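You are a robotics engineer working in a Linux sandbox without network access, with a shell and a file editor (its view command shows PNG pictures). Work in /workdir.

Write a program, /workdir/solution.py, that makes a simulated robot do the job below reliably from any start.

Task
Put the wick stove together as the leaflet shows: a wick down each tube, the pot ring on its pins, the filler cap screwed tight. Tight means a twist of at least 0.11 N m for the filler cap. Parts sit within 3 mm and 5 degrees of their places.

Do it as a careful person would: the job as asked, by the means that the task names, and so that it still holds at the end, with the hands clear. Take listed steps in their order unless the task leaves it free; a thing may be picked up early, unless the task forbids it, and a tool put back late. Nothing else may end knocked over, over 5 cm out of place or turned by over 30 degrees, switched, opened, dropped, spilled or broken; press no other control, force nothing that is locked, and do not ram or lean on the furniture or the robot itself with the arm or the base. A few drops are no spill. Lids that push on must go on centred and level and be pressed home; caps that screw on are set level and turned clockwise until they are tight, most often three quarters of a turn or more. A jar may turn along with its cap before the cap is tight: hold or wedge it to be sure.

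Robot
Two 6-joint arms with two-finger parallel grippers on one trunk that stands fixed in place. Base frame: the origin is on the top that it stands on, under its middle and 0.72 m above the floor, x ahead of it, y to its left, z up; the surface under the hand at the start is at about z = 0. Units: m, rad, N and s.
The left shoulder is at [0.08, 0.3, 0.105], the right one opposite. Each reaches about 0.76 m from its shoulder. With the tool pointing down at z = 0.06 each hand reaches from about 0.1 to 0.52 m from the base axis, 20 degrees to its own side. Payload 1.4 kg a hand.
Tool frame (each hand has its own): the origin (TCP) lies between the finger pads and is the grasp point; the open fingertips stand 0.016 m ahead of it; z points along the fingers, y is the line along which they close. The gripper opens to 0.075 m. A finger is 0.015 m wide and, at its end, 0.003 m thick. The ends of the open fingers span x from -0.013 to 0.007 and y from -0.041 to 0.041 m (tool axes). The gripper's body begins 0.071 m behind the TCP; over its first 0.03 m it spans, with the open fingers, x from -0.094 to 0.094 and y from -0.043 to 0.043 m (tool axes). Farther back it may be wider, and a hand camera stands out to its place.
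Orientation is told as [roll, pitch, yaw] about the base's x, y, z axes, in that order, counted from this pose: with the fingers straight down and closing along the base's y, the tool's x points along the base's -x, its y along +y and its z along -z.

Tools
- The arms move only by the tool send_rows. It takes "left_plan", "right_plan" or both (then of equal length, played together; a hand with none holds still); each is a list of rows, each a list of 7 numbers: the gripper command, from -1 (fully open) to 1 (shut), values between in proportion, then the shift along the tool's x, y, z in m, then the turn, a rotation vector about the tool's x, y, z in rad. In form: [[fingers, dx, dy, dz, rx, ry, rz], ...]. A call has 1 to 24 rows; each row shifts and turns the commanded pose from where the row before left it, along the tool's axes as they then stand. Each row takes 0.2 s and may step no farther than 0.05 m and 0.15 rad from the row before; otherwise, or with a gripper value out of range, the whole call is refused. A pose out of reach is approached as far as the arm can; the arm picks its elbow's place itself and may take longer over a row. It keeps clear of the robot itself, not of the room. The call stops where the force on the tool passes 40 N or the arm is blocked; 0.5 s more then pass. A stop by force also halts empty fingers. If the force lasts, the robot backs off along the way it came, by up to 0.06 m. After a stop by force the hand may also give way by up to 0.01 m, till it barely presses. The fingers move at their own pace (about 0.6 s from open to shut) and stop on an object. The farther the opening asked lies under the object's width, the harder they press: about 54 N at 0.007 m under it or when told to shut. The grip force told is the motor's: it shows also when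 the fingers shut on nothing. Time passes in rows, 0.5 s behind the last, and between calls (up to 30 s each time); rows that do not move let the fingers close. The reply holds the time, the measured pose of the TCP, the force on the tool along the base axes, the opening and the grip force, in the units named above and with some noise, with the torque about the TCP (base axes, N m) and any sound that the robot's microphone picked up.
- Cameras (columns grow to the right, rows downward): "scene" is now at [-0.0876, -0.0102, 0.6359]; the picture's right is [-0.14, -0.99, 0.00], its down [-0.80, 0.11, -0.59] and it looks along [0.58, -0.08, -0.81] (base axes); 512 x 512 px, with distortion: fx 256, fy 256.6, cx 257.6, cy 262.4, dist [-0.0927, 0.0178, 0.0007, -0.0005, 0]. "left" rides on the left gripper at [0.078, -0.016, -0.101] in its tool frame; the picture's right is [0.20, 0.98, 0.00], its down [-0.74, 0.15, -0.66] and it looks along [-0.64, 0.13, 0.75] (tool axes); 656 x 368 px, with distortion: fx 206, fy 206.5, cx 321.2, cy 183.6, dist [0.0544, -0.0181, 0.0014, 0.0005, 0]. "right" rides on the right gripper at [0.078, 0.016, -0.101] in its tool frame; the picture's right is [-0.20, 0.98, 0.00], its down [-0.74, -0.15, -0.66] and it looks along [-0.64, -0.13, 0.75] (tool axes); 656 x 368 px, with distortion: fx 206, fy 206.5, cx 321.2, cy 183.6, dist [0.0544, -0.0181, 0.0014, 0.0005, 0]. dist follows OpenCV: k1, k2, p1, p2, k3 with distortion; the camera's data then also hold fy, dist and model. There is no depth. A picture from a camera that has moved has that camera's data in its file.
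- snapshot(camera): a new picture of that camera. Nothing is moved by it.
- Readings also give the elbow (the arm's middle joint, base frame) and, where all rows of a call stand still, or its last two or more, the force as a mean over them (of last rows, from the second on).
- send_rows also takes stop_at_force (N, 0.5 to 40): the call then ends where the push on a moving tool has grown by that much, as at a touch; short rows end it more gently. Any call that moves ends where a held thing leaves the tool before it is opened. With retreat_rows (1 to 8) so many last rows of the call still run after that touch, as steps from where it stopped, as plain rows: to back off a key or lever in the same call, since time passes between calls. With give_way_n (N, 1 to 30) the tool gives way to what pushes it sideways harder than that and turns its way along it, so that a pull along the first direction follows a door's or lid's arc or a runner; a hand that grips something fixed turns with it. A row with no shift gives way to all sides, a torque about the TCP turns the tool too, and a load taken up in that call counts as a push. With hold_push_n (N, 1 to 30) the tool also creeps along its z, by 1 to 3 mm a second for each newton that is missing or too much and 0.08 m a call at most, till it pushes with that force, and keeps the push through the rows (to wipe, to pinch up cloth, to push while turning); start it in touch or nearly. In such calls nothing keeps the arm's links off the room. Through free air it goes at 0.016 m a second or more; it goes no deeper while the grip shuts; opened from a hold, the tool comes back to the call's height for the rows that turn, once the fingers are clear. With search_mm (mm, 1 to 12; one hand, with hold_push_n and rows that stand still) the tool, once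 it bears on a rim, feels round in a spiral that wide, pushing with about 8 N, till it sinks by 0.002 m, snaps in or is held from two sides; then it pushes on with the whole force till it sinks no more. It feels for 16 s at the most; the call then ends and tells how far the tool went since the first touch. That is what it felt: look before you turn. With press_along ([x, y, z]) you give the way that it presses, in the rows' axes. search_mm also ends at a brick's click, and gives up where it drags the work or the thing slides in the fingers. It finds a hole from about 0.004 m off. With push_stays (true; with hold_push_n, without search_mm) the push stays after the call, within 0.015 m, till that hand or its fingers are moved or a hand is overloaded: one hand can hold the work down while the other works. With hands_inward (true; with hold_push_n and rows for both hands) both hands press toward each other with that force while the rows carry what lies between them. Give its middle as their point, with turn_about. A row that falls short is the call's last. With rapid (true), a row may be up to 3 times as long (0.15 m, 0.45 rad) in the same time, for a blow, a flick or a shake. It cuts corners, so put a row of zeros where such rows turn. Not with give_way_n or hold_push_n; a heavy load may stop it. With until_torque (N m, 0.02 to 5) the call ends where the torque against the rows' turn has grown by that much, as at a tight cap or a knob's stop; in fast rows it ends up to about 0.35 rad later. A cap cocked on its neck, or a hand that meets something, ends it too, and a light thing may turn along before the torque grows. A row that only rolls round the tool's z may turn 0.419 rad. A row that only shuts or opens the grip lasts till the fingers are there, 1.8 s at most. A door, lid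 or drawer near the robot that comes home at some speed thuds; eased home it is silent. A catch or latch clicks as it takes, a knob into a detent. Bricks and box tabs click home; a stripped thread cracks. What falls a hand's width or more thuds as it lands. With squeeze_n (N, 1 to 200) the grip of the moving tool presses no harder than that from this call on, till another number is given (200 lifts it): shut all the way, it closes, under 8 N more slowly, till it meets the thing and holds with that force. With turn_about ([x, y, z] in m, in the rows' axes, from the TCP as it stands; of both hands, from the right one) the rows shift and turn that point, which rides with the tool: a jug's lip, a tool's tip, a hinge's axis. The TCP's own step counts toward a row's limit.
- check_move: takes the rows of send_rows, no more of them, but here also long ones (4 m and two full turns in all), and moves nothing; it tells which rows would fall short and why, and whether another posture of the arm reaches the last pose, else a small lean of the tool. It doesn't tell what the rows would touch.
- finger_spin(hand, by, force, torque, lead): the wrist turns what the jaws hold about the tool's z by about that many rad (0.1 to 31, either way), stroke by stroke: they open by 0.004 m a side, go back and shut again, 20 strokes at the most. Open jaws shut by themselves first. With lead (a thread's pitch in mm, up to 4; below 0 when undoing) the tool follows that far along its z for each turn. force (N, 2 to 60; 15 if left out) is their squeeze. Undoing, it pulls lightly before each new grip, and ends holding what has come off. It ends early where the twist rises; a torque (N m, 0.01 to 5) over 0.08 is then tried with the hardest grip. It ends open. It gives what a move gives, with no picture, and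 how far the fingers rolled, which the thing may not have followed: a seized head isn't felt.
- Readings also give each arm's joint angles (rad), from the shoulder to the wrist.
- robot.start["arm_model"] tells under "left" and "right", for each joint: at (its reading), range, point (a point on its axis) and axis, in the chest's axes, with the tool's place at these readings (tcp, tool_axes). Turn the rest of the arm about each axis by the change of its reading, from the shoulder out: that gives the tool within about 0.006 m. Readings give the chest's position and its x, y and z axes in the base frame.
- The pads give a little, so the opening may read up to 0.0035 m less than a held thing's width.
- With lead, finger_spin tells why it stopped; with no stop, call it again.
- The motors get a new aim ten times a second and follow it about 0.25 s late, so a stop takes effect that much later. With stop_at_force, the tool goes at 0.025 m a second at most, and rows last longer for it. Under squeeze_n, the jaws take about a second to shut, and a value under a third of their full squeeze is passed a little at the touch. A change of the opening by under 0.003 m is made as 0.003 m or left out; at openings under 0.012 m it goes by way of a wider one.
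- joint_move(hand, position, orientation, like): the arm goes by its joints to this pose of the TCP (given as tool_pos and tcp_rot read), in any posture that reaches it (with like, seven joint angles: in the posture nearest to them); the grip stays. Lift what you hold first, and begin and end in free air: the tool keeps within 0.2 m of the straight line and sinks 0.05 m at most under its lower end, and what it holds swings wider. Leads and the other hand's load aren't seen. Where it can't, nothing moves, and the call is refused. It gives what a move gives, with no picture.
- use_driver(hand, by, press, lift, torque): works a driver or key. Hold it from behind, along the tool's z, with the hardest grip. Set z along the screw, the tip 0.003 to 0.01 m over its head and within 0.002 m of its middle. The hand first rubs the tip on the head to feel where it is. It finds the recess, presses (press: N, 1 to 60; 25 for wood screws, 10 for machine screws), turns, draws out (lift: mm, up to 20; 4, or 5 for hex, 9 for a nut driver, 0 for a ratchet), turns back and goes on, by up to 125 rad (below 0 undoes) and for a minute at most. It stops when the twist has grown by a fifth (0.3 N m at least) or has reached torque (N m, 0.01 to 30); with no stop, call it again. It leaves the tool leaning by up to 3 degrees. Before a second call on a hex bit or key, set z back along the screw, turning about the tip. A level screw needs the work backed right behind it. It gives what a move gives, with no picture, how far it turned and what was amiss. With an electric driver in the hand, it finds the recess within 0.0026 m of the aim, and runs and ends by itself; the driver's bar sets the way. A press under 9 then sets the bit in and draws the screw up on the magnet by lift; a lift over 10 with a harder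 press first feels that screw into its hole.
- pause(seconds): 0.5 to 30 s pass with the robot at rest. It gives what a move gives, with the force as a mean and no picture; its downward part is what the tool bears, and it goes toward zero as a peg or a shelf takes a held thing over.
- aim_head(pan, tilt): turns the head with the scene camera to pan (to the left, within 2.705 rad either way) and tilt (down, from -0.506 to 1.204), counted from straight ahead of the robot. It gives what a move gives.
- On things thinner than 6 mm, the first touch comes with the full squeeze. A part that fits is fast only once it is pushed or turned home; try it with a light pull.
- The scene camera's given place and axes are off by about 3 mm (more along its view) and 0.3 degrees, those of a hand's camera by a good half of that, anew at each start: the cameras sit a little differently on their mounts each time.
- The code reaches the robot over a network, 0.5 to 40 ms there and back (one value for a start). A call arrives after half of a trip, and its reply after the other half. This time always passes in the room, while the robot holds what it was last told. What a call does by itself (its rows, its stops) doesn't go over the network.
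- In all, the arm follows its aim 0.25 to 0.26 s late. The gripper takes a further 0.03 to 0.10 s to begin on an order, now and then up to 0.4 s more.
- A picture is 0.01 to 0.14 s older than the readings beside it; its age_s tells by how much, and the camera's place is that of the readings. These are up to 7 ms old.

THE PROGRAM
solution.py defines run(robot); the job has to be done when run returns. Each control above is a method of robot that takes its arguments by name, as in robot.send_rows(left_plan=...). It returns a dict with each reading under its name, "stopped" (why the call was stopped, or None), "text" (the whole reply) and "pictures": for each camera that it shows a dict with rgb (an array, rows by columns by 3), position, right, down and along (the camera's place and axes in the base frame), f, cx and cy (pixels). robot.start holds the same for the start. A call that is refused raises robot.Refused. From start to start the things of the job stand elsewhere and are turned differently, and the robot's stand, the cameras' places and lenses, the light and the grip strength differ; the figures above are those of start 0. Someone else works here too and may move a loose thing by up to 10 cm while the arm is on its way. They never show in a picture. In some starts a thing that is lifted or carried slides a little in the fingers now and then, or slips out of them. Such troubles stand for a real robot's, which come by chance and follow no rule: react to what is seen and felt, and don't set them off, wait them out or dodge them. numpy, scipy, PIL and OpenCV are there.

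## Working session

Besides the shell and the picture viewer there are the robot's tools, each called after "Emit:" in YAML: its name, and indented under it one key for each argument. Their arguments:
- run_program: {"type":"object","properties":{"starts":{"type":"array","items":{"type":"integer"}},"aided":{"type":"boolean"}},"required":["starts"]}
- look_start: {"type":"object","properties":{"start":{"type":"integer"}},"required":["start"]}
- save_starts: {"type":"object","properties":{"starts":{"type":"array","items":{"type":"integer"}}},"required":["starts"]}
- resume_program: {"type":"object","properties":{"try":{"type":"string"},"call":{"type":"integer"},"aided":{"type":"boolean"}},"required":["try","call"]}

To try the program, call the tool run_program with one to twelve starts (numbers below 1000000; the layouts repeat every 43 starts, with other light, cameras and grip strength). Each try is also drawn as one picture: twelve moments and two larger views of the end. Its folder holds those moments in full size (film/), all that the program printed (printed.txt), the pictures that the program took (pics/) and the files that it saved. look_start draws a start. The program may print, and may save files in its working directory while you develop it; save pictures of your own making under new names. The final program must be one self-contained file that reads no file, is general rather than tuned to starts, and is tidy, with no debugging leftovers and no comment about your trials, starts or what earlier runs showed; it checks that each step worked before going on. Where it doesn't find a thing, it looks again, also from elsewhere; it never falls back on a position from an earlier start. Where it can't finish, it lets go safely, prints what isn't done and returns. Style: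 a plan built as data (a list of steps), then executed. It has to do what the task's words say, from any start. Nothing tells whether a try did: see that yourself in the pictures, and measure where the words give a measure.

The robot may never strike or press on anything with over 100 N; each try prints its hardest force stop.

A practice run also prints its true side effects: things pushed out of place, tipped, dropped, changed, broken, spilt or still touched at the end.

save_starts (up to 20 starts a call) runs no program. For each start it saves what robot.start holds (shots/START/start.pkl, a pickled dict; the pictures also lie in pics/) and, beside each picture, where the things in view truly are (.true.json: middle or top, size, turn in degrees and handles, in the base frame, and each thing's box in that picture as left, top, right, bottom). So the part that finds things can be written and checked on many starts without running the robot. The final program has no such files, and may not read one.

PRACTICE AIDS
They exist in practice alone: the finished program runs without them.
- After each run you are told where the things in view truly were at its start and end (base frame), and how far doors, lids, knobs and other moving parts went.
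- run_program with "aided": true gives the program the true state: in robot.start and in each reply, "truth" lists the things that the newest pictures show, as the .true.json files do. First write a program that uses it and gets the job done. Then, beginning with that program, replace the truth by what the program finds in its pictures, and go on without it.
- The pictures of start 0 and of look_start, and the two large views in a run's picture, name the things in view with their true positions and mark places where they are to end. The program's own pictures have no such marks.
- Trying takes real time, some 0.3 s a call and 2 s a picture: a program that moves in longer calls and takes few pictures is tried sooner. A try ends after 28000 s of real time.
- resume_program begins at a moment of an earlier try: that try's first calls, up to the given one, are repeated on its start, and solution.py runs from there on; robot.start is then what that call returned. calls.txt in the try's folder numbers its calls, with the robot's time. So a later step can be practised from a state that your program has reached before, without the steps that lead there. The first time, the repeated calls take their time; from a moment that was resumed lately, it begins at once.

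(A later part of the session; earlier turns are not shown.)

```bash
cd /workdir; cat src/c_things.py src/j_finding.py
```

```text
# ======================================================================================
# The things of the job, each in its own frame with the origin under its middle.
# ======================================================================================

PLATE_TOP, PIN_SHOULDER, NECK_TOP = 0.0912, 0.1802, 0.0675
TUBE_PLACES = 0.039 * heading(np.arange(30, 360, 60) * DEG)
POST_BEARINGS = np.array([90, -30, -150]) * DEG
POST_PLACES = 0.09 * heading(POST_BEARINGS)
NECK_PLACE = np.array([0.0, -0.1276, 0.0])
BURNER = np.r_[TUBE_PLACES + 1.02 * PLATE_TOP * UP, 0.9 * POST_PLACES + PIN_SHOULDER * UP]

STOVE = Shape([tube(0, 0.1016, 0.0058, 0.047, TEAL),
               tube(0, 0.045, 0.047, 0.0858),
               tube(0, 0.0708, 0.0858, PLATE_TOP, GREY),
               tube(0, 0.0242, 0.09, 0.0989, face=ANY, ends=TOP),
               tube(0.0535, 0.0615, 0.09, 0.097),
               box((-0.012, 0.012), (-0.125, -0.1), (0.02, 0.046)),
               tube(0, 0.0145, 0.025, 0.061, TEAL, ends=NEITHER, at=NECK_PLACE),
               tube(0.0065, 0.0104, 0.061, NECK_TOP, BRASS, BRASS, TOP, NECK_PLACE)]
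              + [tube(0, 0.0063, 0.089, PLATE_TOP + 0.0002, face=HOLE, ends=TOP, at=place) for place in TUBE_PLACES]
              + [tube(0, 0.0058, 0.047, PIN_SHOULDER, DARK, ends=TOP, at=place) for place in POST_PLACES]
              + [tube(0, 0.003, PIN_SHOULDER + 0.003, 0.191, ANY, ends=NEITHER, at=place) for place in POST_PLACES], folds=1)

# The board's origin is the middle of its top. The table, the walls and the leaflet go with it.
BOARD_TOP, BOARD_HALF, BLOCK_TOP = 0.015, np.array([0.165, 0.44]), 0.028
STOVE_ON_BOARD = np.array([-0.045, 0.01, 0.0])
WICK_HOLES = np.array([(x, y, 0.0) for x in (-0.06, -0.02, 0.02) for y in (0.225, 0.185)])
BOARD = Shape([box((-0.165, 0.165), (-0.44, 0.44), (-0.08, 0), face=WOOD, ends=TOP),
               box((-0.08, 0.04), (0.165, 0.245), (0, BLOCK_TOP), DARK, ends=TOP)]
              + [box((x - 0.006, x + 0.006), (-0.386, -0.226), (0, 0.012)) for x in (0.015, 0.105)]
              + [box((-0.43, 0.37), (-0.5, 0.46), (-0.08, -BOARD_TOP))], folds=1, spacing=0.008)
SURROUNDINGS = [box((0.375, 0.6), (-0.7, 0.9), (-0.1, 1.0)),
                box((-0.6, 0.6), (-0.7, -0.492), (-0.1, 1.0)),
                box((0.138, 0.19), (-0.49, -0.015), (0.07, 0.43), axes=rot_y(36 * DEG))]
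ROBOT_STAND = [tube(0, 0.05, 0, 0.7)] + [solid for y in (0.3, -0.3) for solid in (
    tube(0, 0.045, 0, 0.065, at=(0.06, y)), box((0.02, 0.1), (y - 0.1, y + 0.1), (0, 0.012)))]


def sleeve(inner, outer, height):
    """A tube with a rolled rim at each end."""
    return Shape([tube(inner, outer, height - 0.003, height, STEEL, (NONE, PALE), TOP),
                  tube(inner, outer - 0.0008, 0.003, height - 0.003, STEEL, ends=NEITHER),
                  tube(inner, outer, 0, 0.003, STEEL, (NONE, PALE), BOTTOM)], mimicry=0.1)


WICK = Shape([tube(0, 0.0039, 0.001, 0.058, CORD)], spacing=0.002)
LOOSE_WICK = Shape([tube(0, 0.0039, 0.001, 0.058, WHITE)], spacing=0.002)
INNER_SLEEVE, OUTER_SLEEVE = sleeve(0.0267, 0.0293, 0.0754), sleeve(0.048, 0.0508, 0.0802)
SHIELD = Shape([tube(0.0639, 0.0671, 0, 0.055, NONE, (NONE, PALE))], mimicry=0.1)
PLAIN_TUBES = WICK, INNER_SLEEVE, OUTER_SLEEVE, SHIELD
SPREADER = Shape([tube(0, 0.0257, 0, 0.0055, BRASS, ends=BOTTOM),
                  tube(0, 0.031, 0.0055, 0.0092, BRASS),
                  tube(0, 0.0085, 0.0092, 0.0247, ANY, ends=TOP)], spacing=0.003)
CAP = Shape([tube(0, 0.0149, 0, 0.017, RED), tube(0, 0.011, -0.0001, 0, face=DARK, ends=BOTTOM)], spacing=0.002)
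POT_RING = Shape([tube(0.068, 0.082, 0, 0.007, DARK)]
                 + [tube(0.0045, 0.0097, 0, 0.007, DARK, at=place) for place in POST_PLACES]
                 + [box((0.0264, 0.0797), (-0.0026, 0.0026), (0.007, 0.0238), DARK, axes=rot_z(bearing))
                    for bearing in POST_BEARINGS], folds=3)

# A grip closes along the part's y on a point, which lies `ahead` of the TCP toward the fingertips.
# The hand may lean by any of the leans; spin turns the whole grip about the part's axis.
# Before the fingers shut they go on by the dip, which takes their tips down to what a thin part lies on.
Grip = namedtuple("Grip", "point width opening leans ahead spin cost on_wall dip", defaults=(0.008, 0.0, 0.0, False, 0.0))
FROM_ABOVE = np.arange(-20, 61, 10) * DEG
ALL_ROUND = np.arange(-90, 270, 10) * DEG


def wall_grips(shape):
    """Grips on a tube's rim. The wide and shallow ones give the hand more ways to lean."""
    rim, top = shape.solids[0], shape.hull[:, 2].max()
    return [Grip((0, side * rim.radius, top - depth), 2 * rim.half[0], opening, FROM_ABOVE, 0.004, 0, cost, True)
            for side in (1, -1) for depth, opening, cost in ((0.011, 0.018, 0), (0.007, 0.032, 1))]


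def tipped(tilt, count, span=2 * np.pi):
    return [rot_z(yaw) @ rot_y(tilt * DEG) for yaw in np.linspace(0, span, count, endpoint=False)]


def asides(cost, tilt, rest, spots):
    return [(cost, loosed, settled, spots) for loosed, settled in zip(tipped(tilt, 12), tipped(rest, 12))]


# Ways to put a part aside: a cost, its axes when it is let go and when it has come to rest, and how many spots to try.
# A spreader that is upside down is first laid with its knob toward the robot; from there it can be tipped over.
STANDING = [(0.0, np.eye(3), np.eye(3), 30)]
LYING = asides(0.5, 90, 90, 8) + asides(2.5, 80, 90, 3) + asides(2.5, 100, 90, 3)
TIPPED_OVER = asides(2.5, 65, 0, 3) + [(4.0, rot_y(-148 * DEG), rot_y(-148 * DEG), 30)]

# A kind of part: how it looks, how it is gripped and with what force, how it may be found and how put aside.
Kind = namedtuple("Kind", "shape grips squeeze rests asides")
KINDS = {
    "wick": Kind(WICK, [Grip((0, 0, 0.052), 0.0078, 0.02, FROM_ABOVE),
                        Grip((0, 0, 0.05), 0.0078, 0.02, ALL_ROUND, 0.0195, cost=1, dip=0.007)],
                 20, tipped(0, 1) + tipped(90, 14, np.pi), STANDING + LYING),
    "inner sleeve": Kind(INNER_SLEEVE, [Grip((0, 0, 0.062), 0.0586, 0.075, ALL_ROUND)],
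                         25, tipped(0, 1) + tipped(90, 10, np.pi), STANDING + LYING),
    "flame spreader": Kind(SPREADER, [Grip((0, 0, 0.02), 0.018, 0.034, FROM_ABOVE, 0.011),
                                      Grip((0, 0, 0.022), 0.018, 0.03, -FROM_ABOVE[2:], 0.011, cost=1.5),
                                      Grip((0, 0, 0.0073), 0.062, 0.075, ALL_ROUND, 0.011, cost=3)],
                           30, tipped(0, 1) + tipped(180, 1) + tipped(30, 6) + tipped(148, 6), STANDING + TIPPED_OVER),
    "wind shield": Kind(SHIELD, wall_grips(SHIELD), 50, tipped(0, 1) + tipped(11, 6) + tipped(90, 10, np.pi), STANDING),
    "outer sleeve": Kind(OUTER_SLEEVE, wall_grips(OUTER_SLEEVE),
                         50, tipped(0, 1) + tipped(14, 6) + tipped(90, 10, np.pi), STANDING + asides(2.5, 25, 0, 3)),
    "pot ring": Kind(POT_RING, [Grip((side * 0.04, 0, 0.015), 0.0052, 0.02, FROM_ABOVE, 0.004, side * np.pi / 2) for side in (1, -1)],
                     50, tipped(0, 10, 2 * np.pi / 3), STANDING),
    "filler cap": Kind(CAP, [Grip((0, 0, 0.011), 0.03, 0.046, ALL_ROUND, 0.011),
                             Grip((0, 0, 0.007), 0.03, 0.046, ALL_ROUND, 0.011, cost=1)],
                       30, tipped(0, 1) + tipped(180, 1) + tipped(40, 6) + tipped(90, 8), STANDING + LYING),
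}
# ======================================================================================
# Finding things: a shape is tried all over a picture, and its best places in other pictures.
# ======================================================================================

Candidate = namedtuple("Candidate", "evidence witnesses pose")
CELL, MOST_LOOKS, STREAKS = 0.06, 22, 0.2
STOVE_AREA, AREA_ROUND_BOARD = ((0.15, 0.57), (-0.3, 0.3)), ((-0.3, 0.36), (-0.5, 0.46))


def grid(xs, ys, step):
    """Points at z = 0, about a step apart, that fill a rectangle."""
    xs, ys = (low + spaced(high - low, step)[0] for low, high in (xs, ys))
    return np.array([(x, y, 0.0) for x in xs for y in ys])


def surface(bench):
    """Places on the tops of the table, the board and the stove: one for each level in each cell of a grid."""
    places = grid(*AREA_ROUND_BOARD, CELL / 3)
    below, sky = carry(bench.board.frame(), places) - UP, bench.board.middle() + 100 * UP
    shares = bench.solids(bench.parts).entry(sky, below)
    tops, places = sky + shares[shares < 1, None] * (below[shares < 1] - sky), places[shares < 1]
    keys = np.c_[(places[:, :2] - np.array(AREA_ROUND_BOARD)[:, 0]) // CELL, np.round(tops[:, 2] / BOARD_TOP)]
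    return np.array([tops[(keys == key).all(axis=1)].mean(axis=0) for key in np.unique(keys, axis=0)])


def resting(shape, axes, place):
    """The pose in which a shape has its middle over a place and its lowest point on it."""
    return pose_of(axes, place - axes @ shape.middle * [1, 1, 0] - (shape.hull @ axes[2]).min() * UP)


def guesses(look, shape, rests, cells):
    """Poses, best first, in which a shape resting on one of the cells would have the picture's edges."""
    found, view = [], look.view
    shifts = grid((-CELL / 2, CELL / 2), (-CELL / 2, CELL / 2), 0.004)
    for cell in cells[look.shows(cells + 0.025 * UP)]:
        for axes in rests:
            pose = resting(shape, axes, cell)
            trace = look.picture.trace(view, shape, pose)
            if trace.weights.sum() > 5:
                few = thinned(trace, 60)
                moves = (shifts @ few.slopes[..., :3].reshape(-1, 3).T).reshape(len(shifts), -1, 2)
                scores = look.picture.agreement(few, moves, 2.5) * np.sqrt(trace.weights.sum())
                found.append((scores.max(), shifted(pose, shifts[scores.argmax()])))
    return [pose for _, pose in sorted(found, key=lambda guess: -guess[0])[:8]]


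def matches_near(look, shape, poses, doubts):
    """The good fits of a shape that begin at the poses, best first."""
    matches = []
    for pose in poses:
        for share in (1, 0.4):
            leeway = lever(-pose[:3, :3] @ shape.middle) * doubts * share
            match = fit(look.picture, look.view, shape, pose, leeway @ leeway.T, look.hides)
            pose = match.pose if match else pose
        if is_fair(match):
            matches.append(match)
    return sorted(matches, key=lambda match: -match.evidence)


def cross_check(looks, shape, pose, doubts):
    """Refines a pose in one look after another, and sums up how well they bear it out.

    Any pale streak is a little like a loose wick, so that has to fit better than other things."""
    leeway = lever(-pose[:3, :3] @ shape.middle) * doubts
    spread, evidence, witnesses = leeway @ leeway.T, 0.0, 0
    for look in looks:
        noise = lever(pose[:3, 3]) @ look.spread @ lever(pose[:3, 3]).T + 4 * SIGHTING_NOISE
        match = fit(look.picture, look.view, shape, pose, spread + noise, look.hides)
        if match is None:
            continue
        if shape is LOOSE_WICK:
            match = discounted(match, STREAKS)
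        evidence += match.evidence
        if is_fair(match):
            pose = nudged(pose, spread @ match.pull)
            spread = spread - spread @ np.linalg.solve(np.eye(6) + match.firmness @ (spread + noise), match.firmness) @ spread
            witnesses += look.close and is_clear(match)
    return Candidate(evidence, witnesses, pose)


def best_candidate(bench, part, looks, cells, seats):
    """Where the looks best show a part: in one of its seats, where it last was, or resting on something."""
    shape, solids, leads = part.shape, bench.solids([part], [(bench.board.frame(), SURROUNDINGS)]), []
    found = [cross_check(looks[::-1], shape, pose, doubt(2, 3)) for pose in [part.frame()] * part.known + seats]
    borne_out = [candidate for candidate in found[part.known:] if candidate.witnesses >= (1 if len(looks) < 3 else 2)]
    if borne_out:
        return max(borne_out, key=lambda candidate: candidate.evidence)
    shape = LOOSE_WICK if shape is WICK else shape
    for look in looks:
        if part not in look.leads:
            look.leads[part] = matches_near(look, shape, guesses(look, shape, part.kind.rests, cells), doubt(5, 8, 6))[:3]
        leads += [(match, look) for match in look.leads[part]]
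    for match, first in sorted(leads, key=lambda lead: -lead[0].evidence)[:9]:
        others = sorted(looks, key=lambda look: (look is not first, length(look.view[:3, 3] - match.pose[:3, 3])))
        candidate = cross_check(others, shape, match.pose, doubt(6, 7))
        if abs(solids.distance(carry(candidate.pose, shape.hull)).min()) < 0.006:
            found.append(candidate._replace(evidence=0.9 * candidate.evidence))
    return max(found, key=lambda candidate: candidate.evidence, default=None)


def end_for_end(part, pose):
    return turned(pose, np.pi * pose[:3, 0], carry(pose, part.shape.middle))


def right_way_round(bench, part, pose, looks):
    """A pose or its end-for-end twin, whichever the looks and what was known before speak for.

    A plain tube looks alike from both ends. Lying, its foot is taken to point back to where it stood."""
    middle, last = carry(pose, part.shape.middle), part.known * part.frame()[:3, 2]
    ways = pose, end_for_end(part, pose)
    if part.shape not in PLAIN_TUBES:
        return max(ways, key=lambda way: cross_check(looks, part.shape, way, doubt(1.5, 2)).evidence + 0.5 * way[:3, 2] @ last)
    last = last if part.known else unit((middle - bench.board.middle()) / BOARD_HALF[[0, 1, 0]] ** 2)
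    return max(ways, key=lambda way: way[:3, 2] @ (UP + 0.5 * last))


def look_at(bench, points, sought, unlike=(), arms=None, near=0.2):
    """Has the hand that can do it best look at the points. Gives the look and its direction."""
    arm, (_, joints) = min(((arm, viewpoint(bench, Room(bench, arm), points, near, unlike, sought)) for arm in arms or bench.arms),
                           key=lambda choice: choice[1][0])
    travel(bench, arm, joints)
    look = Look(bench, arm.camera, bench.look(arm.camera), sought)
    return look, unit(points.mean(axis=0) - look.view[:3, 3])


def least_seen(cells, looks, aims, places):
    """The cells round the one that most needs a look, the more so near the places; None if none does."""
    need = 0.3 ** sum(look.shows(cells + 0.02 * UP) for look in looks if look.close) * np.ones(len(cells))
    for place, _ in aims:
        need *= np.where(np.linalg.norm(cells - place, axis=1) < 0.11, 0.3, 1)
    need *= (need > 0.1) * (0.2 + sum(np.exp(-np.linalg.norm(cells - place, axis=1) / 0.1) for place in places))
    together = np.linalg.norm(cells[:, None] - cells, axis=2) < 0.11
    chosen = together[(together @ need).argmax()] & (need > 0)
    return cells[chosen] + 0.02 * UP if chosen.any() else None


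def search(bench, parts, looks, seats):
    cells, aims = surface(bench), []
    for _ in range(MOST_LOOKS):
        points = None
        for part in list(parts):
            best = best_candidate(bench, part, looks, cells, seats)
            if best is None:
                continue
            hull = carry(best.pose, part.shape.hull)
            studied = sum(length(place - hull.mean(axis=0)) < 0.04 for place, _ in aims) >= 3
            if (best.witnesses >= 2 and best.evidence > 8) or (studied and best.evidence > 40):
                part.put(bench.board, right_way_round(bench, part, best.pose, looks), doubt(1.5, 2))
                part.known = True
                parts.remove(part)
            elif points is None and not studied and (best.evidence > 4 or best.witnesses or (part.known and not looks)):
                points = hull
        if not parts:
            return
        if points is None and all(look.close for look in looks):
            looks.append(Look(bench, bench.head, bench.look(bench.head), parts))
            continue
        if points is None:
            points = least_seen(cells, looks, aims, [part.middle() for part in parts if part.known])
        if points is None:
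            return
        centre = points.mean(axis=0)
        look, ray = look_at(bench, points, parts, [ray for place, ray in aims if length(place - centre) < 0.06])
        looks.append(look)
        aims.append((centre, ray))


def find(bench, parts, looks=(), seats=()):
    """Looks about, with the hands kept high, till each part has shown clearly in two of their pictures."""
    missing, bench.searching = list(parts), True
    try:
        search(bench, missing, list(looks), list(seats))
    finally:
        bench.searching = False
    for part in missing:
        part.known = False


def find_stove(bench):
    """Finds the stove in a picture of the scene, and at first also the board that it stands on."""
    stove, board = bench.stove, bench.board
    look = Look(bench, bench.head, bench.shoot(bench.head), [stove, *bench.parts])
    poses = guesses(look, STOVE, tipped(0, 18), grid(*STOVE_AREA, CELL) + BOARD_TOP * UP)
    matches = matches_near(look, STOVE, poses, doubt(5, 0, 1, 8))
    if not matches or not is_clear(matches[0]):
        raise Setback("the stove isn't to be seen")
    pose = pose_of(rot_z(yaw_of(matches[0].pose)), [*matches[0].pose[:2, 3], BOARD_TOP])
    stove.put(None, pose, doubt(8, 0.02, 0.3, 3))
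    if not board.known:
        board.put(None, pose @ pose_of(None, -STOVE_ON_BOARD), doubt(10, 0.02, 0.3, 3))
    stove.known = board.known = True
    for thing in (stove, board):
        bench.sight(look.picture, bench.head, thing)


def hole_of(bench, wick):
    return bench.board.frame() @ pose_of(None, WICK_HOLES[bench.parts.index(wick)])


def survey(bench):
    """Finds everything. On the way each hand sees the stove from several sides, which shows how its readings are off."""
    if not bench.stove.known:
        for arm in bench.arms:
            arm.glide(turned(shifted(arm.tool, 0.06 * UP), [0, -0.25, 0]), pace=0.025)
        find_stove(bench)
    points = carry(bench.stove.frame(), BURNER)
    looks = []
    for arm in bench.arms:
        rays = []
        for near in (0.3, 0.26, 0.23, 0.21):
            look, ray = look_at(bench, points, [], rays, [arm], near)
            looks.append(look)
            rays.append(ray)
        park(bench, arm)
    for wick in bench.parts[:len(WICK_HOLES)]:
        wick.put(bench.board, hole_of(bench, wick), doubt(0.6, 1, 0.3, 0))
        wick.known = True
    looks = looks[2:4] + looks[6:] + [Look(bench, bench.head, bench.look(bench.head), [])]
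    find(bench, [part for part in bench.parts if not part.known], looks)
```

```bash
cd /workdir; cat src/h_bench.py src/i_planning.py
```

```text
# ======================================================================================
# The bench: all that is known of the scene, and the looks that keep it up to date.
# ======================================================================================

LEAST_EXTENT, SHADE_OF_FINGERS = 12, 0.012
SHIFTED, UNSETTLED, PUSHED = doubt(10, 6, 4), doubt(1.5, 3, 5), doubt(8, 0, 0, 5)
SLID_IN_HAND = np.array([0.003, 0.0003, 0.004, 1.5 * DEG, 8 * DEG, 1.5 * DEG])


class Bench:
    def __init__(self, robot):
        self.robot, self.belief = robot, Belief()
        self.arms = [Arm(robot, self.belief, side) for side in SIDES]
        self.arms[0].partner, self.arms[1].partner = self.arms[::-1]
        self.head = Body(self.belief, None, Picture(robot.start["pictures"]["scene"]).told, doubt(3.5, 0.35))
        self.board, self.stove = Thing(self.belief, "board", BOARD), Thing(self.belief, "stove", STOVE)
        self.parts = [Thing(self.belief, step.name, KINDS[step.name].shape, KINDS[step.name]) for step in PLAN]
        self.searching, self.fallen = True, None

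    def things(self, but=()):
        return [thing for thing in (self.stove, self.board, *self.parts) if thing.known and thing not in but]

    def solids(self, but=(), extra=()):
        return Solids([(thing.frame(), thing.shape.solids) for thing in self.things(but)]
                      + [(np.eye(4), ROBOT_STAND[1:]), *extra])

    def screen(self, camera, things):
        """A test for the points of some things that the arms or other things hide from a camera."""
        eye, solids = camera.frame()[:3, 3], self.solids(things)
        balls = np.vstack([arm.balls() for arm in self.arms])
        balls = balls[np.linalg.norm(balls[:, :3] - eye, axis=1) > balls[:, 3] + 0.015] + [0, 0, 0, 0.0015]
        pinches = [thing.parent.pinch() for thing in things if thing.held()]

        def hides(points):
            shaded = [np.linalg.norm(points - pinch, axis=1) < SHADE_OF_FINGERS for pinch in pinches]
            return np.any([solids.hide(eye, points, 0.0015), balls_hide(balls, eye, points), *shaded], axis=0)
        return hides

    def shoot(self, camera):
        name = "scene" if camera is self.head else camera.parent.side
        return Picture(self.robot.snapshot(camera=name)["pictures"][name])

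    def sight_fingers(self, picture, arm):
        """Learns from the open fingers how the hand's camera sits on its mount."""
        slopes = arm.sway(arm.tool[:3, 3]) - arm.camera.sway(arm.tool[:3, 3])
        match = fit(picture, arm.camera.frame(), OPEN_FINGERS, arm.tool, self.belief.spread_of(slopes), None)
        if match and match.score > 0.55:
            self.belief.learn(slopes, match)

    def match(self, picture, camera, thing, frame, slack=doubt(0, 0)):
        slopes = thing.sway(frame[:3, 3]) - camera.sway(frame[:3, 3])
        own = slopes[:, thing.slot] @ thing.leeway(slack)
        return fit(picture, camera.frame(), thing.shape, frame, self.belief.spread_of(slopes) + own @ own.T,
                   self.screen(camera, [thing]))

    def sight(self, picture, camera, thing, slack=None, other=None):
        """Matches a thing and learns from it: True if it is there, False if not, None if it is out of sight.

        With a slack, it may have moved by about that much, unless another picture and its camera speak against that."""
        frame = thing.frame()
        match = self.match(picture, camera, thing, frame)
        if match is None or match.extent < LEAST_EXTENT:
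            return None
        moved = None if slack is None else self.match(picture, camera, thing, frame, slack)
        if is_clear(moved) and moved.score > match.score + 0.08:
            seconds = [self.match(*other, thing, pose, 0.25 * slack) for pose in (moved.pose, frame) if other]
            gain = seconds[0].evidence - seconds[1].evidence if seconds and all(seconds) else 0.0
            if moved.evidence - match.evidence + gain > 2:
                thing.loosen(slack)
                match = moved
        if not is_fair(match):
            return False
        self.belief.learn(thing.sway(frame[:3, 3]) - camera.sway(frame[:3, 3]), match)
        return True

    def look(self, camera):
        """Takes a picture and learns from the fingers, the stove and the board in it."""
        picture = self.shoot(camera)
        if camera is not self.head and camera.parent.opening > FULL_OPENING - 0.0004:
            self.sight_fingers(picture, camera.parent)
        self.stove.loosen(doubt(0.1, 0, 0, 0.05))
        self.sight(picture, camera, self.stove, PUSHED)
        self.sight(picture, camera, self.board)
        return picture

    def slack_of(self, part):
        if part.held():
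            return SLID_IN_HAND
        return UNSETTLED if part.parent is self.stove or part.shape is WICK else SHIFTED

    def sees(self, camera, part):
        return self.sight(self.look(camera), camera, part, self.slack_of(part))

    def either_sees(self, part):
        """As sees, with both hands. If the part seems to one of them to have moved, the other has its say."""
        shots = [(self.look(arm.camera), arm.camera) for arm in sorted(self.arms, key=lambda arm: arm is not part.parent)]
        sightings = {self.sight(*shot, part, self.slack_of(part), other) for shot, other in (shots, shots[::-1])}
        return max(sightings - {None}, default=None)


class Look:
    """A picture that is kept for a search, with its camera's pose as seen from the board."""

    def __init__(self, bench, camera, picture, sought):
        self.picture, self.board, self.close = picture, bench.board, camera is not bench.head
        self.from_board = inverse(bench.board.frame()) @ camera.frame()
        slopes = bench.board.sway(np.zeros(3)) - camera.sway(np.zeros(3))
        self.spread = slopes @ bench.belief.spread @ slopes.T
        self.hides = bench.screen(camera, sought)
        self.leads = {}

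    @property
    def view(self):
        return self.board.frame() @ self.from_board

    def shows(self, points):
        near = np.linalg.norm(points - self.view[:3, 3], axis=1) < (0.43 if self.close else np.inf)
        return near & ~np.isnan(self.picture.pixels(self.view, points)[:, 0]) & ~self.hides(points)
# ======================================================================================
# Planning: free ways for the arms, places to look from, and holds on the parts.
# ======================================================================================

TRAVEL_MARGIN, LOADED_MARGIN, LIMB_MARGIN, PARTNER_MARGIN = 0.014, 0.022, 0.008, 0.022
OVER_LOOSE_PARTS, LEAST_REACH = 0.115, 0.05
NO_BALLS = np.zeros((0, 4))


def ball_clearance(balls, others):
    squares = (balls[:, :3] ** 2).sum(axis=1)[:, None] + (others[:, :3] ** 2).sum(axis=1) - 2 * balls[:, :3] @ others[:, :3].T
    return (np.sqrt(np.maximum(squares, 0)) - balls[:, 3:] - others[:, 3]).min(initial=1.0)


class Room:
    """What one arm has to keep clear of. Unless told otherwise, that includes the other arm as it stands."""

    def __init__(self, bench, arm, but=(), balls=None, extra=()):
        fixed = [(bench.board.frame(), SURROUNDINGS), (np.eye(4), ROBOT_STAND[:1]), *extra]
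        self.arm, self.solids = arm, bench.solids([arm.load, *but], fixed)
        self.balls = arm.partner.balls() if balls is None else balls
        self.floor = OVER_LOOSE_PARTS if bench.searching else -1.0

    def clearances(self, joints, opening=None, load=None):
        """From the things, from those that aren't found yet, from the shoulders and upper arm, and from the other arm."""
        arm, tool = self.arm, self.arm.tool_at(joints)
        hand = carry_balls(tool, hand_balls(arm.side, opening or arm.opening))
        if load:
            hand = np.r_[hand, np.insert(carry(tool @ load.pose, load.shape.hull), 3, 0.001, axis=1)]
        upper, fore = arm.limb_balls(joints)
        balls = np.r_[hand, upper[3:], fore]
        margins = balls[:, 3] + LIMB_MARGIN * (np.arange(len(balls)) >= len(hand))
        reach = length((carry(tool, -TCP_FROM_WRIST) - arm_foot(arm.side))[:2])
        return np.array([(self.solids.distance(balls[:, :3]) - margins).min(),
                         (hand[:, 2] - hand[:, 3]).min() - self.floor,
                         min(ball_clearance(hand, np.r_[upper, SHOULDER_BALLS]), reach - LEAST_REACH),
                         ball_clearance(balls, self.balls) - PARTNER_MARGIN])

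    def clearance(self, joints, opening=None, load=None):
        return self.clearances(joints, opening, load).min()


class Route:
    """Ways in joint space that keep a margin. Where an end has less, the margin grows with the distance from it."""

    def __init__(self, room, goal, growth):
        self.room, self.arm, self.goal, self.growth = room, room.arm, goal, growth
        self.ends = [(self.arm.tool_at(joints), room.clearances(joints, load=self.arm.load) - 0.002)
                     for joints in (self.arm.joints, goal)]

    def spare(self, joints):
        tool, margins = self.arm.tool_at(joints), LOADED_MARGIN if self.arm.load else TRAVEL_MARGIN
        for end, clearances in self.ends:
            away = length(end[:3, 3] - tool[:3, 3]) + 0.05 * length(end[:3, :3] - tool[:3, :3])
            margins = np.minimum(margins, clearances + self.growth * max(away - 0.05, 0))
        return (self.room.clearances(joints, load=self.arm.load) - margins).min()

    def is_free(self, start, end):
        speed = np.abs(end - start) @ [0.55, 0.55, 0.5, 0.3, 0.25, 0.2] + 1e-9
        share = 0.0
        while True:
            spare = self.spare(start + min(share, 1) * (end - start))
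            if spare < 0 or share >= 1:
                return spare >= 0
            share += (spare + 0.009) / speed

    def corners(self):
        """Two random trees grow till they meet, and the way through them is cut short. None if they don't meet."""
        start, goal = self.arm.joints, self.goal
        if self.is_free(start, goal):
            return [goal]
        trees = [[[start]], [[goal]]]
        for turn in range(900):
            grown, met = trees[turn % 2], trees[1 - turn % 2]
            aim = start + RANDOM.random() * (goal - start) + RANDOM.normal(size=6) * RANDOM.uniform(0.1, 0.7)
            branch = min(grown, key=lambda way: length(way[-1] - aim))
            tip = branch[-1] + (aim - branch[-1]) * min(1, RANDOM.uniform(0.15, 0.8) / length(aim - branch[-1]))
            if self.arm.room(tip) < 0.03 or not self.is_free(tip, branch[-1]):
                continue
            grown.append(branch + [tip])
            other = min(met, key=lambda way: length(way[-1] - tip))
            if self.is_free(tip, other[-1]):
                way = grown[-1] + other[::-1]
                return self.cut_short(way[::-1] if turn % 2 else way)
        return None

    def cut_short(self, way):
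        for _ in range(2):
            way = [joints for pair in zip(way, way[1:]) for joints in np.linspace(*pair, 3, endpoint=False)] + way[-1:]
            short, at = way[:1], 0
            while at < len(way) - 1:
                at = next((to for to in range(len(way) - 1, at + 1, -1) if self.is_free(way[at], way[to])), at + 1)
                short.append(way[at])
            way = short[::-1]
        return way[1:]


def lift_out(room):
    """Takes a hand that is in a tight place, or low among things not yet found, straight up as far as that helps."""
    arm, way = room.arm, []
    for height in np.arange(0, 0.15, 0.015):
        joints = arm.joints_for(shifted(arm.tool, height * UP), 0.0)
        if joints is None or (way and way[-1][0] < min(way[0][0], 0) - 0.006):
            break
        things, unfound, _, partner = np.minimum(room.clearances(joints, load=arm.load), 0.004)
        way.append((min(things, partner), unfound, -height))
    height = -max(way, default=(0, 0, 0))[2]
    if height:
        arm.glide(shifted(arm.tool, height * UP), 0.02)


def travel(bench, arm, joints, may_clear_way=True):
    """Takes an arm to a posture. If there is no way, the other arm is parked first."""
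    if joints is None:
        raise Setback(f"the {arm.side} arm has no place to go to")
    if length(joints - arm.joints) < 0.005:
        return
    room = Room(bench, arm)
    lift_out(room)
    for growth in (0.25, 0.05) if room.clearance(joints, load=arm.load) > -0.003 else ():
        corners = Route(room, joints, growth).corners()
        if corners:
            return arm.follow(corners)
    if not may_clear_way or arm.partner.load:
        raise Setback(f"the {arm.side} arm has no free way")
    park(bench, arm.partner, arm.balls(joints), False)
    travel(bench, arm, joints, False)


def park(bench, arm, coming=NO_BALLS, may_clear_way=True):
    """Takes an arm to rest ahead of its shoulder, or farther off if the other arm needs that room."""
    room = Room(bench, arm, balls=np.r_[arm.partner.balls(), coming])
    rests = [arm.joints_for(pose_of(tool_axes(yaw, lean), arm_foot(arm.side) + 0.29 * heading(yaw) + height * UP))
             for height, lean in ((0.115, 0.45), (0.25, 1.0)) for yaw in SIDES[arm.side] * np.array([0, 0.4, 0.8, 1.2])]
    travel(bench, arm, max(rests, key=lambda joints: -1 if joints is None else min(room.clearance(joints), 0.04)), may_clear_way)


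def bearing_from(arm, point):
    dx, dy, _ = point - arm_foot(arm.side)
    return np.arctan2(dy, dx)


def in_view(camera, points):
    """Which points lie well within a hand camera's picture."""
    x, y, z = carry(inverse(camera), points).T
    return (np.abs(x) < 1.25 * z) & (np.abs(y) < 0.8 * z)


def viewpoint(bench, room, points, near, unlike=(), but=(), stay=False):
    """A cost, and joints from which an arm's camera sees the points, not along the directions in unlike."""
    arm, solids, centre = room.arm, bench.solids(but), points.mean(axis=0)
    posts = Solids([(bench.stove.frame(), [tube(0, 0.014, 0.05, 0.195, at=place) for place in POST_PLACES])])
    points = points[:: max(1, len(points) // 24)]

    def cost_of(joints):
        if joints is None or room.clearance(joints) < 0.025:
            return np.inf
        tool = arm.tool_at(joints)
        camera = tool @ arm.camera.pose
        eye, ray = camera[:3, 3], unit(centre - camera[:3, 3])
        screens = np.r_[carry_balls(tool, hand_balls(arm.side, arm.opening)[:-6]), room.balls + [0, 0, 0, LIMB_MARGIN]]
        seen = in_view(camera, points) & ~balls_hide(screens, eye, points) & ~solids.hide(eye, points, 0.005)
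        behind = eye + 2.5 * (points - eye)
        busy = balls_hide(room.balls, eye, behind) | (posts.entry(eye, behind) < 1)
        alike = max([0.3] + [unit(ray * [1, 1, 0]) @ unit(other * [1, 1, 0]) for other in unlike])
        return (4 * (1 - seen.mean()) + busy.mean() + max(length(centre - eye) / near, 1) + 2 * alike + abs(ray[2] + 0.65)
                + 0.15 * length(joints - arm.joints))

    choices = [(cost_of(arm.joints) - 0.4, arm.joints)] if stay else []
    for _ in range(4000):
        axes = tool_axes(bearing_from(arm, centre) + RANDOM.uniform(-1.4, 1.4), RANDOM.uniform(-0.2, 1.3), RANDOM.uniform(-1.9, 1.9))
        ray = axes @ arm.camera.pose[:3, :3] @ unit([RANDOM.uniform(-0.8, 0.8), RANDOM.uniform(-0.55, -0.1), 1])
        eye = centre - near * RANDOM.uniform(1, 1.9) * ray
        joints = arm.joints_for(pose_of(axes, eye - axes @ arm.camera.pose[:3, 3]), 0.06)
        cost = cost_of(joints)
        if cost < np.inf:
            choices.append((cost, joints))
        if len(choices) == 80:
            break
    return min(choices, key=lambda choice: choice[0], default=(np.inf, None))


class Hold(namedtuple("Hold", "pose grip cost skew", defaults=(0.0,))):
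    """A tool pose in a part's frame, with its grip."""

    @property
    def pinch(self):
        """The point in the tool's frame where the fingers hold the part."""
        return (self.grip.ahead - self.grip.dip / 2) * UP

    @property
    def askew(self):
        """The turn about the pinch by which the open fingers are off the hold. The part gives way as they shut."""
        return turned(np.eye(4), [self.skew, 0, 0], self.pinch)

    def above(self, tool, height):
        """The tool drawn back upward, as nearly as the flats of the fingers allow; out of a lying tube, along the fingers."""
        in_lying_tube = self.grip.on_wall and abs(tool[2, :3] @ self.pose[2, :3]) < 0.8
        return shifted(tool, height * (-tool[:3, 2] if in_lying_tube else unit(UP - tool[:3, 1] * tool[2, 1])))


Stance = namedtuple("Stance", "cost tool")
NO_STANCE = Stance(np.inf, None)
NATURAL_LEAN = 22 * DEG


def holds_on(arm, part):
    """The holds in which the open hand can take a part. They cost more if its camera sees few edges, or sees it end-on."""
    for grip in part.kind.grips:
        balls = hand_balls(arm.side, grip.opening)
        for lean in grip.leans:
            axes = tool_axes(0, lean)
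            pose = pose_of(rot_z(grip.spin)) @ pose_of(axes, grip.point - grip.ahead * axes[:, 2])
            if (part.shape.body.distance(carry(pose, balls[:, :3])) - balls[:, 3]).min() > 0.002:
                eye = (pose @ arm.camera.pose)[:3, 3]
                end_on = abs(unit(eye - grip.point)[2]) > np.cos(22 * DEG)
                blind = len(part.shape.edges(eye - 0.015 * UP).points) < 20
                yield Hold(pose, grip, grip.cost + 0.5 * abs(wrapped(lean - NATURAL_LEAN)) + 1.5 * (end_on or blind))


def best_stance(room, frame, shape, hold, rise, lifted=0.0):
    """The best tool pose for a hold on a part at a frame, among those that the part's symmetry allows.

    The hand's camera should see the part on the way down, when it is still lifted that much."""
    best, arm = NO_STANCE, room.arm
    sights = carry(shifted(frame, lifted * UP), shape.hull[::1 + len(shape.hull) // 24])
    heights = np.linspace(0, rise, 2 + int(rise / 0.035))
    for spin in np.linspace(0, 2 * np.pi, shape.folds or 30, endpoint=False):
        tool = frame @ pose_of(rot_z(spin)) @ hold.pose
        if abs(tool[2, 1]) > 0.75:
            continue
        ways = [arm.joints_for(hold.above(tool, height), 0.05) for height in (0, rise)]
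        if any(joints is None for joints in ways):
            continue
        cost = (0.06 / min(min(map(arm.room, ways)), 0.35) + 0.1 * abs(ways[0][5]) + 0.3 * abs(ways[0][4] - np.pi / 2)
                + 3 * max(length((tool[:3, 3] - arm_foot(arm.side))[:2]) - 0.42, 0) + arm.wariness(ways[0]))
        if cost < best.cost:
            cost += 1.5 * room.solids.hide(carry(hold.above(tool, 0.7 * rise), arm.camera.pose[:3, 3]), sights, 0.003).mean()
        for height in heights:
            joints = arm.joints_for(hold.above(tool, height)) if cost < best.cost else None
            clearance = -1 if joints is None else room.clearance(joints, hold.grip.opening)
            cost += 0.012 / len(heights) / min(clearance, 0.025) if clearance > 0.0005 else np.inf
        if cost < best.cost:
            best = Stance(cost, tool)
    return best
```

```bash
cd /workdir; cat src/k_skills.py
```

```text
# ======================================================================================
# Choosing how a part is moved: straight to its seat, or by way of a free place on the board.
# ======================================================================================

Move = namedtuple("Move", "cost arm hold taking setting")
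NO_MOVE = Move(np.inf, None, None, None, None)
SKEW, SWEEP_STEP, SHORTEST_STROKE, LONGEST_STROKE = 12 * DEG, 6 * DEG, 23 * DEG, 91 * DEG


def seat_of(bench, step, height=0.0):
    return bench.stove.frame() @ pose_of(None, step.seat + height * UP)


def rise_over(shape, frame, tool):
    return max(0.048, carry(frame, shape.hull)[:, 2].max() - tool[2, 3] + 0.04)


def can_turn_at(room, tool, hold, heights=(0,)):
    return all(joints is not None and room.clearance(joints, hold.grip.opening) > 0.005
               for joints in (room.arm.joints_for(hold.above(tool, height), 0.1) for height in heights))


def widest_sweep(room, frame, hold):
    """The tool pose at which the longest free clockwise stroke about a frame's axis begins, and its angle."""
    best, run = (None, 0.0), 0
    tools = [frame @ pose_of(rot_z(spin)) @ hold.pose for spin in np.arange(0, 2 * np.pi, SWEEP_STEP)]
    free = [can_turn_at(room, tool, hold, (0, -0.004, 0.05)) for tool in tools]
    for tool, is_free in zip(tools * 2, free * 2):
        run = run + 1 if is_free else 0
        if best[1] < (run - 1) * SWEEP_STEP <= LONGEST_STROKE:
            best = tool, (run - 1) * SWEEP_STEP
    return best


def setting_stance(room, bench, part, step, hold):
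    seat = seat_of(bench, step, step.release)
    if not step.twist:
        return best_stance(room, seat, part.shape, hold, step.rise - step.release, step.entry)
    tool, sweep = widest_sweep(room, seat, hold)
    if sweep < SHORTEST_STROKE:
        return NO_STANCE
    return Stance(LONGEST_STROKE / sweep + room.arm.wariness(room.arm.joints_for(tool)), tool)


def taking_stance(room, frame, shape, hold):
    return best_stance(room, frame, shape, hold._replace(pose=hold.pose @ hold.askew), rise_over(shape, frame, frame @ hold.pose))


def seatings(bench, part, step):
    """The arms and holds, best first, with which a part can be put on its seat."""
    moves = []
    for arm in bench.arms:
        room = Room(bench, arm, [part], NO_BALLS)
        for hold in holds_on(arm, part):
            setting = setting_stance(room, bench, part, step, hold)
            if setting.cost < np.inf:
                moves.append(Move(hold.cost + setting.cost, arm, hold, None, setting.tool))
    return sorted(moves, key=lambda move: move.cost)


def best_move(bench, part, frame, moves):
    """The best of the seatings that can also take the part at a frame."""
    best, rooms = NO_MOVE, {arm: Room(bench, arm, [part], NO_BALLS) for arm in bench.arms}
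    for move in moves:
        if move.cost + 0.6 < best.cost:
            taking = taking_stance(rooms[move.arm], frame, part.shape, move.hold)
            if move.cost + taking.cost < best.cost:
                best = move._replace(cost=move.cost + taking.cost, taking=taking.tool)
    return best


def places_aside(bench, part):
    """Free places on the board: a cost, the frame in which a part is let go there, and that in which it comes to rest."""
    others = bench.solids([part, bench.board], [(bench.board.frame(), BOARD.solids[1:-1])])
    spots = carry(bench.board.frame(), grid(*[(part.shape.size - half, half - part.shape.size) for half in BOARD_HALF], 0.035))
    spots = spots[others.distance(spots + 0.01 * UP) > part.shape.size + 0.015]
    return [(cost, resting(part.shape, loosed, spot), resting(part.shape, settled, spot))
            for cost, loosed, settled, count in part.kind.asides for spot in RANDOM.permutation(spots)[:count]]


def best_detour(bench, part, takings, moves):
    """The move, by one of the takings, to a free place from which the part is best brought on to its seat."""
    best, rooms = NO_MOVE, {arm: Room(bench, arm, [part], NO_BALLS) for arm in bench.arms}
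    for cost, loosed, settled in places_aside(bench, part):
        stances = [(move, best_stance(rooms[move.arm], shifted(loosed, 0.001 * UP), part.shape, move.hold, 0.05))
                   for move in takings if cost + move.cost + 2 < best.cost]
        move, stance = min(stances, key=lambda pair: pair[0].cost + pair[1].cost, default=(NO_MOVE, NO_STANCE))
        cost += move.cost + stance.cost
        if cost + 1.5 < best.cost:
            cost += min(best_move(bench, part, settled, moves).cost, 20)
            if cost < best.cost:
                best = move._replace(cost=cost, setting=stance.tool)
    return best


def takings_of(bench, part, skews=(0,)):
    """The best few ways in which either hand can take a part where it is; if need be, with the fingers a little askew."""
    moves = []
    for arm in bench.arms:
        room = Room(bench, arm, [part], NO_BALLS)
        for hold in (square._replace(skew=skew) for square in holds_on(arm, part) for skew in skews):
            taking = taking_stance(room, part.frame(), part.shape, hold)
            if taking.cost < np.inf:
                moves.append(Move(hold.grip.cost + taking.cost, arm, hold, taking.tool, None))
    if moves or any(skews):
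        return sorted(moves, key=lambda move: move.cost)[:20]
    return takings_of(bench, part, (SKEW, -SKEW))


# ======================================================================================
# Skills: taking a part, seating it, screwing it on.
# ======================================================================================

GUIDING_DEPTH, MOST_BLUR, MOST_TURNING, HARDEST_GRIP = 0.018, 0.0016, 8 * np.pi, 200


def post_watch(bench, part, step, move, unlike=()):
    """Takes the other hand clear of a move, to where it sees the part come down on its seat from across the first one's view."""
    arm, seat, hull = move.arm, seat_of(bench, step), part.shape.hull
    tools = [move.hold.above(move.setting, height) for height in np.linspace(0, step.rise - step.release, 3)]
    tools += [move.hold.above(move.taking, height) for height in (0, 0.05) if move.taking is not None]
    balls = np.vstack([arm.balls()] + [arm.balls(joints) for joints in map(arm.joints_for, tools) if joints is not None])
    column = tube(0, np.linalg.norm(hull[:, :2], axis=1).max() + 0.005, 0, step.rise + hull[:, 2].max())
    points = carry(shifted(seat, (step.entry + 0.008) * UP), hull[hull[:, 2] < 0.02])
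    own_view = points.mean(axis=0) - (move.setting @ arm.camera.pose)[:3, 3]
    _, joints = viewpoint(bench, Room(bench, arm.partner, (), balls, [(seat, [column])]), points, 0.16 + part.shape.size / 2,
                          [own_view, -own_view, *unlike], [part], stay=not unlike)
    travel(bench, arm.partner, joints)


def grip(bench, arm, part, grasp, squeeze):
    """Shuts the fingers on a part, with the tool at a pose in the part's frame."""
    arm.settle(part.frame() @ grasp, 0.001)
    if arm.hold.grip.dip:
        arm.glide(shifted(arm.tool, arm.hold.grip.dip * arm.tool[:3, 2]), 0.004)
    arm.shut(squeeze)
    if not arm.grips():
        let_go(bench, arm)
        raise Setback(f"the fingers missed the {part.name}")


def centre_between_pads(bench, arm, part, grasp):
    """Learns that the gripped faces of a part lie flat between the fingers."""
    pinch, part.pose = arm.hold.pinch, arm.hold.askew @ part.pose
    held = part.pose @ grasp @ inverse(arm.hold.askew)
    slopes = np.zeros((6, len(bench.belief.spread)))
    slopes[:, part.slot] = lever(pinch - part.pose[:3, 3])
    step = np.r_[pinch - carry(held, pinch), -rot_vector(held[:3, :3])]
    bench.belief.insist(slopes, step, np.array([1, 0.0002, 1, 1 * DEG, 1, 1 * DEG]))


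def reach_for(bench, arm, part, hold, tool):
    """Brings the open fingers down round a part, looking on the way. Gives the tool pose in the part's frame.

    A part that was missed here before, and yet was found here again, is just hard to see from the hand."""
    rise, grasp = rise_over(part.shape, part.frame(), tool), inverse(part.frame()) @ tool
    arm.hold = hold
    arm.open(hold.grip.opening)
    travel(bench, arm, arm.joints_for(hold.above(tool, rise)))
    for height in (0.6 * rise, 0.0):
        if bench.sees(arm.camera, part) is False and length(part.middle() - part.missed_at) > 0.006:
            part.missed_at = part.middle()
            raise Setback(f"the {part.name} isn't where it was")
        if length(gap(tool, part.frame() @ grasp)[:3]) > 0.008:
            raise Setback(f"the {part.name} has moved")
        arm.glide(hold.above(part.frame() @ grasp, height))
    return grasp


def take(bench, part, move):
    arm, rise = move.arm, rise_over(part.shape, part.frame(), move.taking)
    grasp = reach_for(bench, arm, part, move.hold, move.taking)
    grip(bench, arm, part, grasp, part.kind.squeeze)
    arm.load, arm.failed_holds = part, 0
    part.ride(arm)
    part.loosen(doubt(1, 1))
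    centre_between_pads(bench, arm, part, grasp)
    lifted = arm.hold.above(arm.tool, rise)
    arm.glide(lifted)
    arm.sag = np.clip(lifted[2, 3] - arm.tool[2, 3], 0, 0.025)
    part.loosen(0.15 * SLID_IN_HAND)
    bench.sees(arm.camera, part)


def release(bench, arm):
    if arm.load:
        arm.load.ride(bench.stove)
    arm.load, arm.sag = None, 0.0
    arm.open(arm.hold.grip.opening)


def let_go(bench, arm):
    release(bench, arm)
    arm.glide(arm.hold.above(arm.tool, 0.045))


def tool_for(part, frame, like):
    """The tool pose that puts a held part at a frame, spun about its axis to be most like a given one."""
    axes = frame[:3, :3].T @ like[:3, :3] @ part.pose[:3, :3]
    spin = np.arctan2(axes[1, 0] - axes[0, 1], axes[0, 0] + axes[1, 1])
    if part.shape.folds:
        spin -= wrapped(spin, 2 * np.pi / part.shape.folds)
    return frame @ pose_of(rot_z(spin)) @ inverse(part.pose)


def hold_now(arm):
    return arm.hold._replace(pose=inverse(arm.load.pose))


def lay_down(bench, arm, setting):
    """Puts what a hand holds on the board, with the tool at about a pose."""
    part = arm.load
    frame = setting @ inverse(arm.hold.pose)
    park(bench, arm.partner)
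    travel(bench, arm, arm.joints_for(arm.hold.above(tool_for(part, frame, setting), 0.05)))
    for height in (0.012, -0.002):
        bench.sees(arm.camera, part)
        arm.glide(arm.hold.above(tool_for(part, frame, setting), height), 0.006)
    let_go(bench, arm)
    part.put(bench.board, part.frame(), doubt(3, 4))


def put_aside(bench, arm, moves=()):
    """Puts down what a hand holds, where one of the moves can take it again. Tells whether there was a place for it."""
    arm.hold = hold_now(arm)
    move = best_detour(bench, arm.load, [Move(0, arm, arm.hold, None, None)], moves)
    if move.arm:
        lay_down(bench, arm, move.setting)
    return bool(move.arm)


def off_seat(bench, part, step):
    """How far the part is from its seat: sideways, upward, and in tilt."""
    pose = inverse(seat_of(bench, step)) @ part.frame()
    return length(pose[:2, 3]), pose[2, 3], tilt_of(pose)


def blur_of(bench, part):
    """How uncertain it is where over the stove a part's origin lies."""
    origin = part.frame()[:3, 3]
    return np.sqrt(np.linalg.eigvalsh(bench.belief.spread_of(part.sway(origin) - bench.stove.sway(origin))[:2, :2])[-1])


def watch(bench, part, step, move):
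    """Looks at a held part with both hands. The free one goes on to other places till the part's pose is certain."""
    arm, rays = move.arm, []
    part.loosen(doubt(0.1, 0.2))
    seen = arm.grips() and bench.either_sees(part)
    while arm.grips() and len(rays) < 3 and not (seen and blur_of(bench, part) < MOST_BLUR):
        rays.append(part.middle() - arm.partner.camera.frame()[:3, 3])
        post_watch(bench, part, step, move, rays)
        seen = bench.either_sees(part) or seen
    if not seen:
        raise Setback(f"the {part.name} isn't to be seen in the hand")


def set_down(bench, part, step, move):
    """Lowers a held part into its seat, lining it up by both hands' cameras."""
    arm, move = move.arm, move._replace(taking=None)

    def tool_at_height(height):
        return tool_for(part, seat_of(bench, step, height), move.setting)

    def line_up():
        for _ in range(4):
            watch(bench, part, step, move)
            if off_seat(bench, part, step)[0] < 0.001:
                return
            arm.settle(tool_at_height(step.entry + 0.004), 0.0006, part.pose[:3, 3])

    def goes_in():
        for height in ([step.entry - 0.012] if step.entry > GUIDING_DEPTH else []) + [step.release]:
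            arm.glide(tool_at_height(height or -0.002), 0.005)
            if 0.001 < off_seat(bench, part, step)[1] - height < 0.007:
                arm.glide(tool_at_height(height or -0.002), 0.005)
            if off_seat(bench, part, step)[1] > height + step.play:
                return off_seat(bench, part, step)[1] < step.entry - GUIDING_DEPTH
        return True

    travel(bench, arm, arm.joints_for(tool_at_height(step.rise)))
    post_watch(bench, part, step, move)
    part.loosen(0.1 * SLID_IN_HAND)
    heights = [height for height in (step.entry + 0.06, step.entry + 0.025) if height < step.rise - 0.015]
    for height in heights + [step.entry + 0.009, step.entry + 0.004]:
        watch(bench, part, step, move)
        arm.glide(tool_at_height(height), 0.008)
    for _ in range(3):
        line_up()
        free = arm.aim
        if goes_in():
            return
        arm.send([shifted(free, 0.003 * UP)] * 3)
        part.loosen(SLID_IN_HAND)
    raise Setback(f"the {part.name} doesn't go into its seat")


def tighten(arm, neck, room_to_turn, unloaded, twist):
    """Turns on in small steps. Tells if the hand has felt so much more than the twist that friction can't explain it."""
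    felt = [0.0]
    while len(felt) * 2.5 * DEG < room_to_turn and felt[-1] < 3 * twist:
        arm.must(arm.orbit(neck, -2.5 * DEG, 1.3 * DEG))
        felt.append(arm.twist - unloaded)
    print(f"twist on the cap: {max(felt):.2f} N m")
    return felt[-1] >= 3 * twist


def stroke(bench, arm, step, sweep):
    """Turns the gripped cap clockwise with a light push. Tells how far it went, and whether a twist ended it."""
    begin = arm.tool
    arm.glide(shifted(arm.tool, -0.003 * UP))
    stopped = arm.orbit(seat_of(bench, step)[:3, 3], -sweep, 4.5 * DEG, until_torque=1.4 * step.twist)
    return -gap(begin, arm.tool)[5], bool(stopped)


def free_sweep(bench, arm, cap, step):
    """How far the hand can turn clockwise about the neck from where it is."""
    room, neck, sweep = Room(bench, arm, [cap]), seat_of(bench, step)[:3, 3], SHORTEST_STROKE
    while sweep + SWEEP_STEP < LONGEST_STROKE and can_turn_at(room, turned(arm.tool, -(sweep + SWEEP_STEP) * UP, neck), arm.hold):
        sweep += SWEEP_STEP
    return sweep


def start_thread(bench, arm, cap, step):
    sweep = free_sweep(bench, arm, cap, step)
    done, stopped = stroke(bench, arm, step, sweep)
    if stopped and done < sweep / 2:
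        arm.orbit(seat_of(bench, step)[:3, 3], done + 0.1, 4.5 * DEG)
        raise Setback("the cap is cocked on its thread")


def sight_on_thread(bench, arm, cap, step):
    height = np.clip(off_seat(bench, cap, step)[1], 0, step.release)
    cap.put(bench.stove, seat_of(bench, step, height), doubt(0.5, 1, 1, 0))
    if bench.sees(arm.camera, cap) is False:
        raise Setback("the cap isn't on its neck")


def screw_tight(bench, cap, step):
    """Turns a cap that stands on its thread clockwise, stroke by stroke, till it is tight.

    A stop late in a stroke might be the hand meeting something, so only an early one counts."""
    move = min(seatings(bench, cap, step), key=lambda move: move.cost, default=NO_MOVE)
    if move.arm is None:
        raise Setback("no hand can turn the cap")
    arm, grasp = move.arm, inverse(seat_of(bench, step, step.release)) @ move.setting
    park(bench, arm.partner)
    sight_on_thread(bench, arm, cap, step)
    reach_for(bench, arm, cap, move.hold, cap.frame() @ grasp)
    sweep = free_sweep(bench, arm, cap, step)
    for _ in range(int(MOST_TURNING / sweep)):
        unloaded, neck = arm.twist, seat_of(bench, step)[:3, 3]
        grip(bench, arm, cap, grasp, HARDEST_GRIP)
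        begin = arm.tool
        done, stopped = stroke(bench, arm, step, sweep)
        if stopped and done < sweep / 2 and tighten(arm, neck, sweep - done, unloaded, step.twist):
            return let_go(bench, arm)
        release(bench, arm)
        arm.must(arm.orbit(neck, -gap(begin, arm.tool)[5], 6 * DEG))
        sight_on_thread(bench, arm, cap, step)
    raise Setback("the cap doesn't get tight")
```

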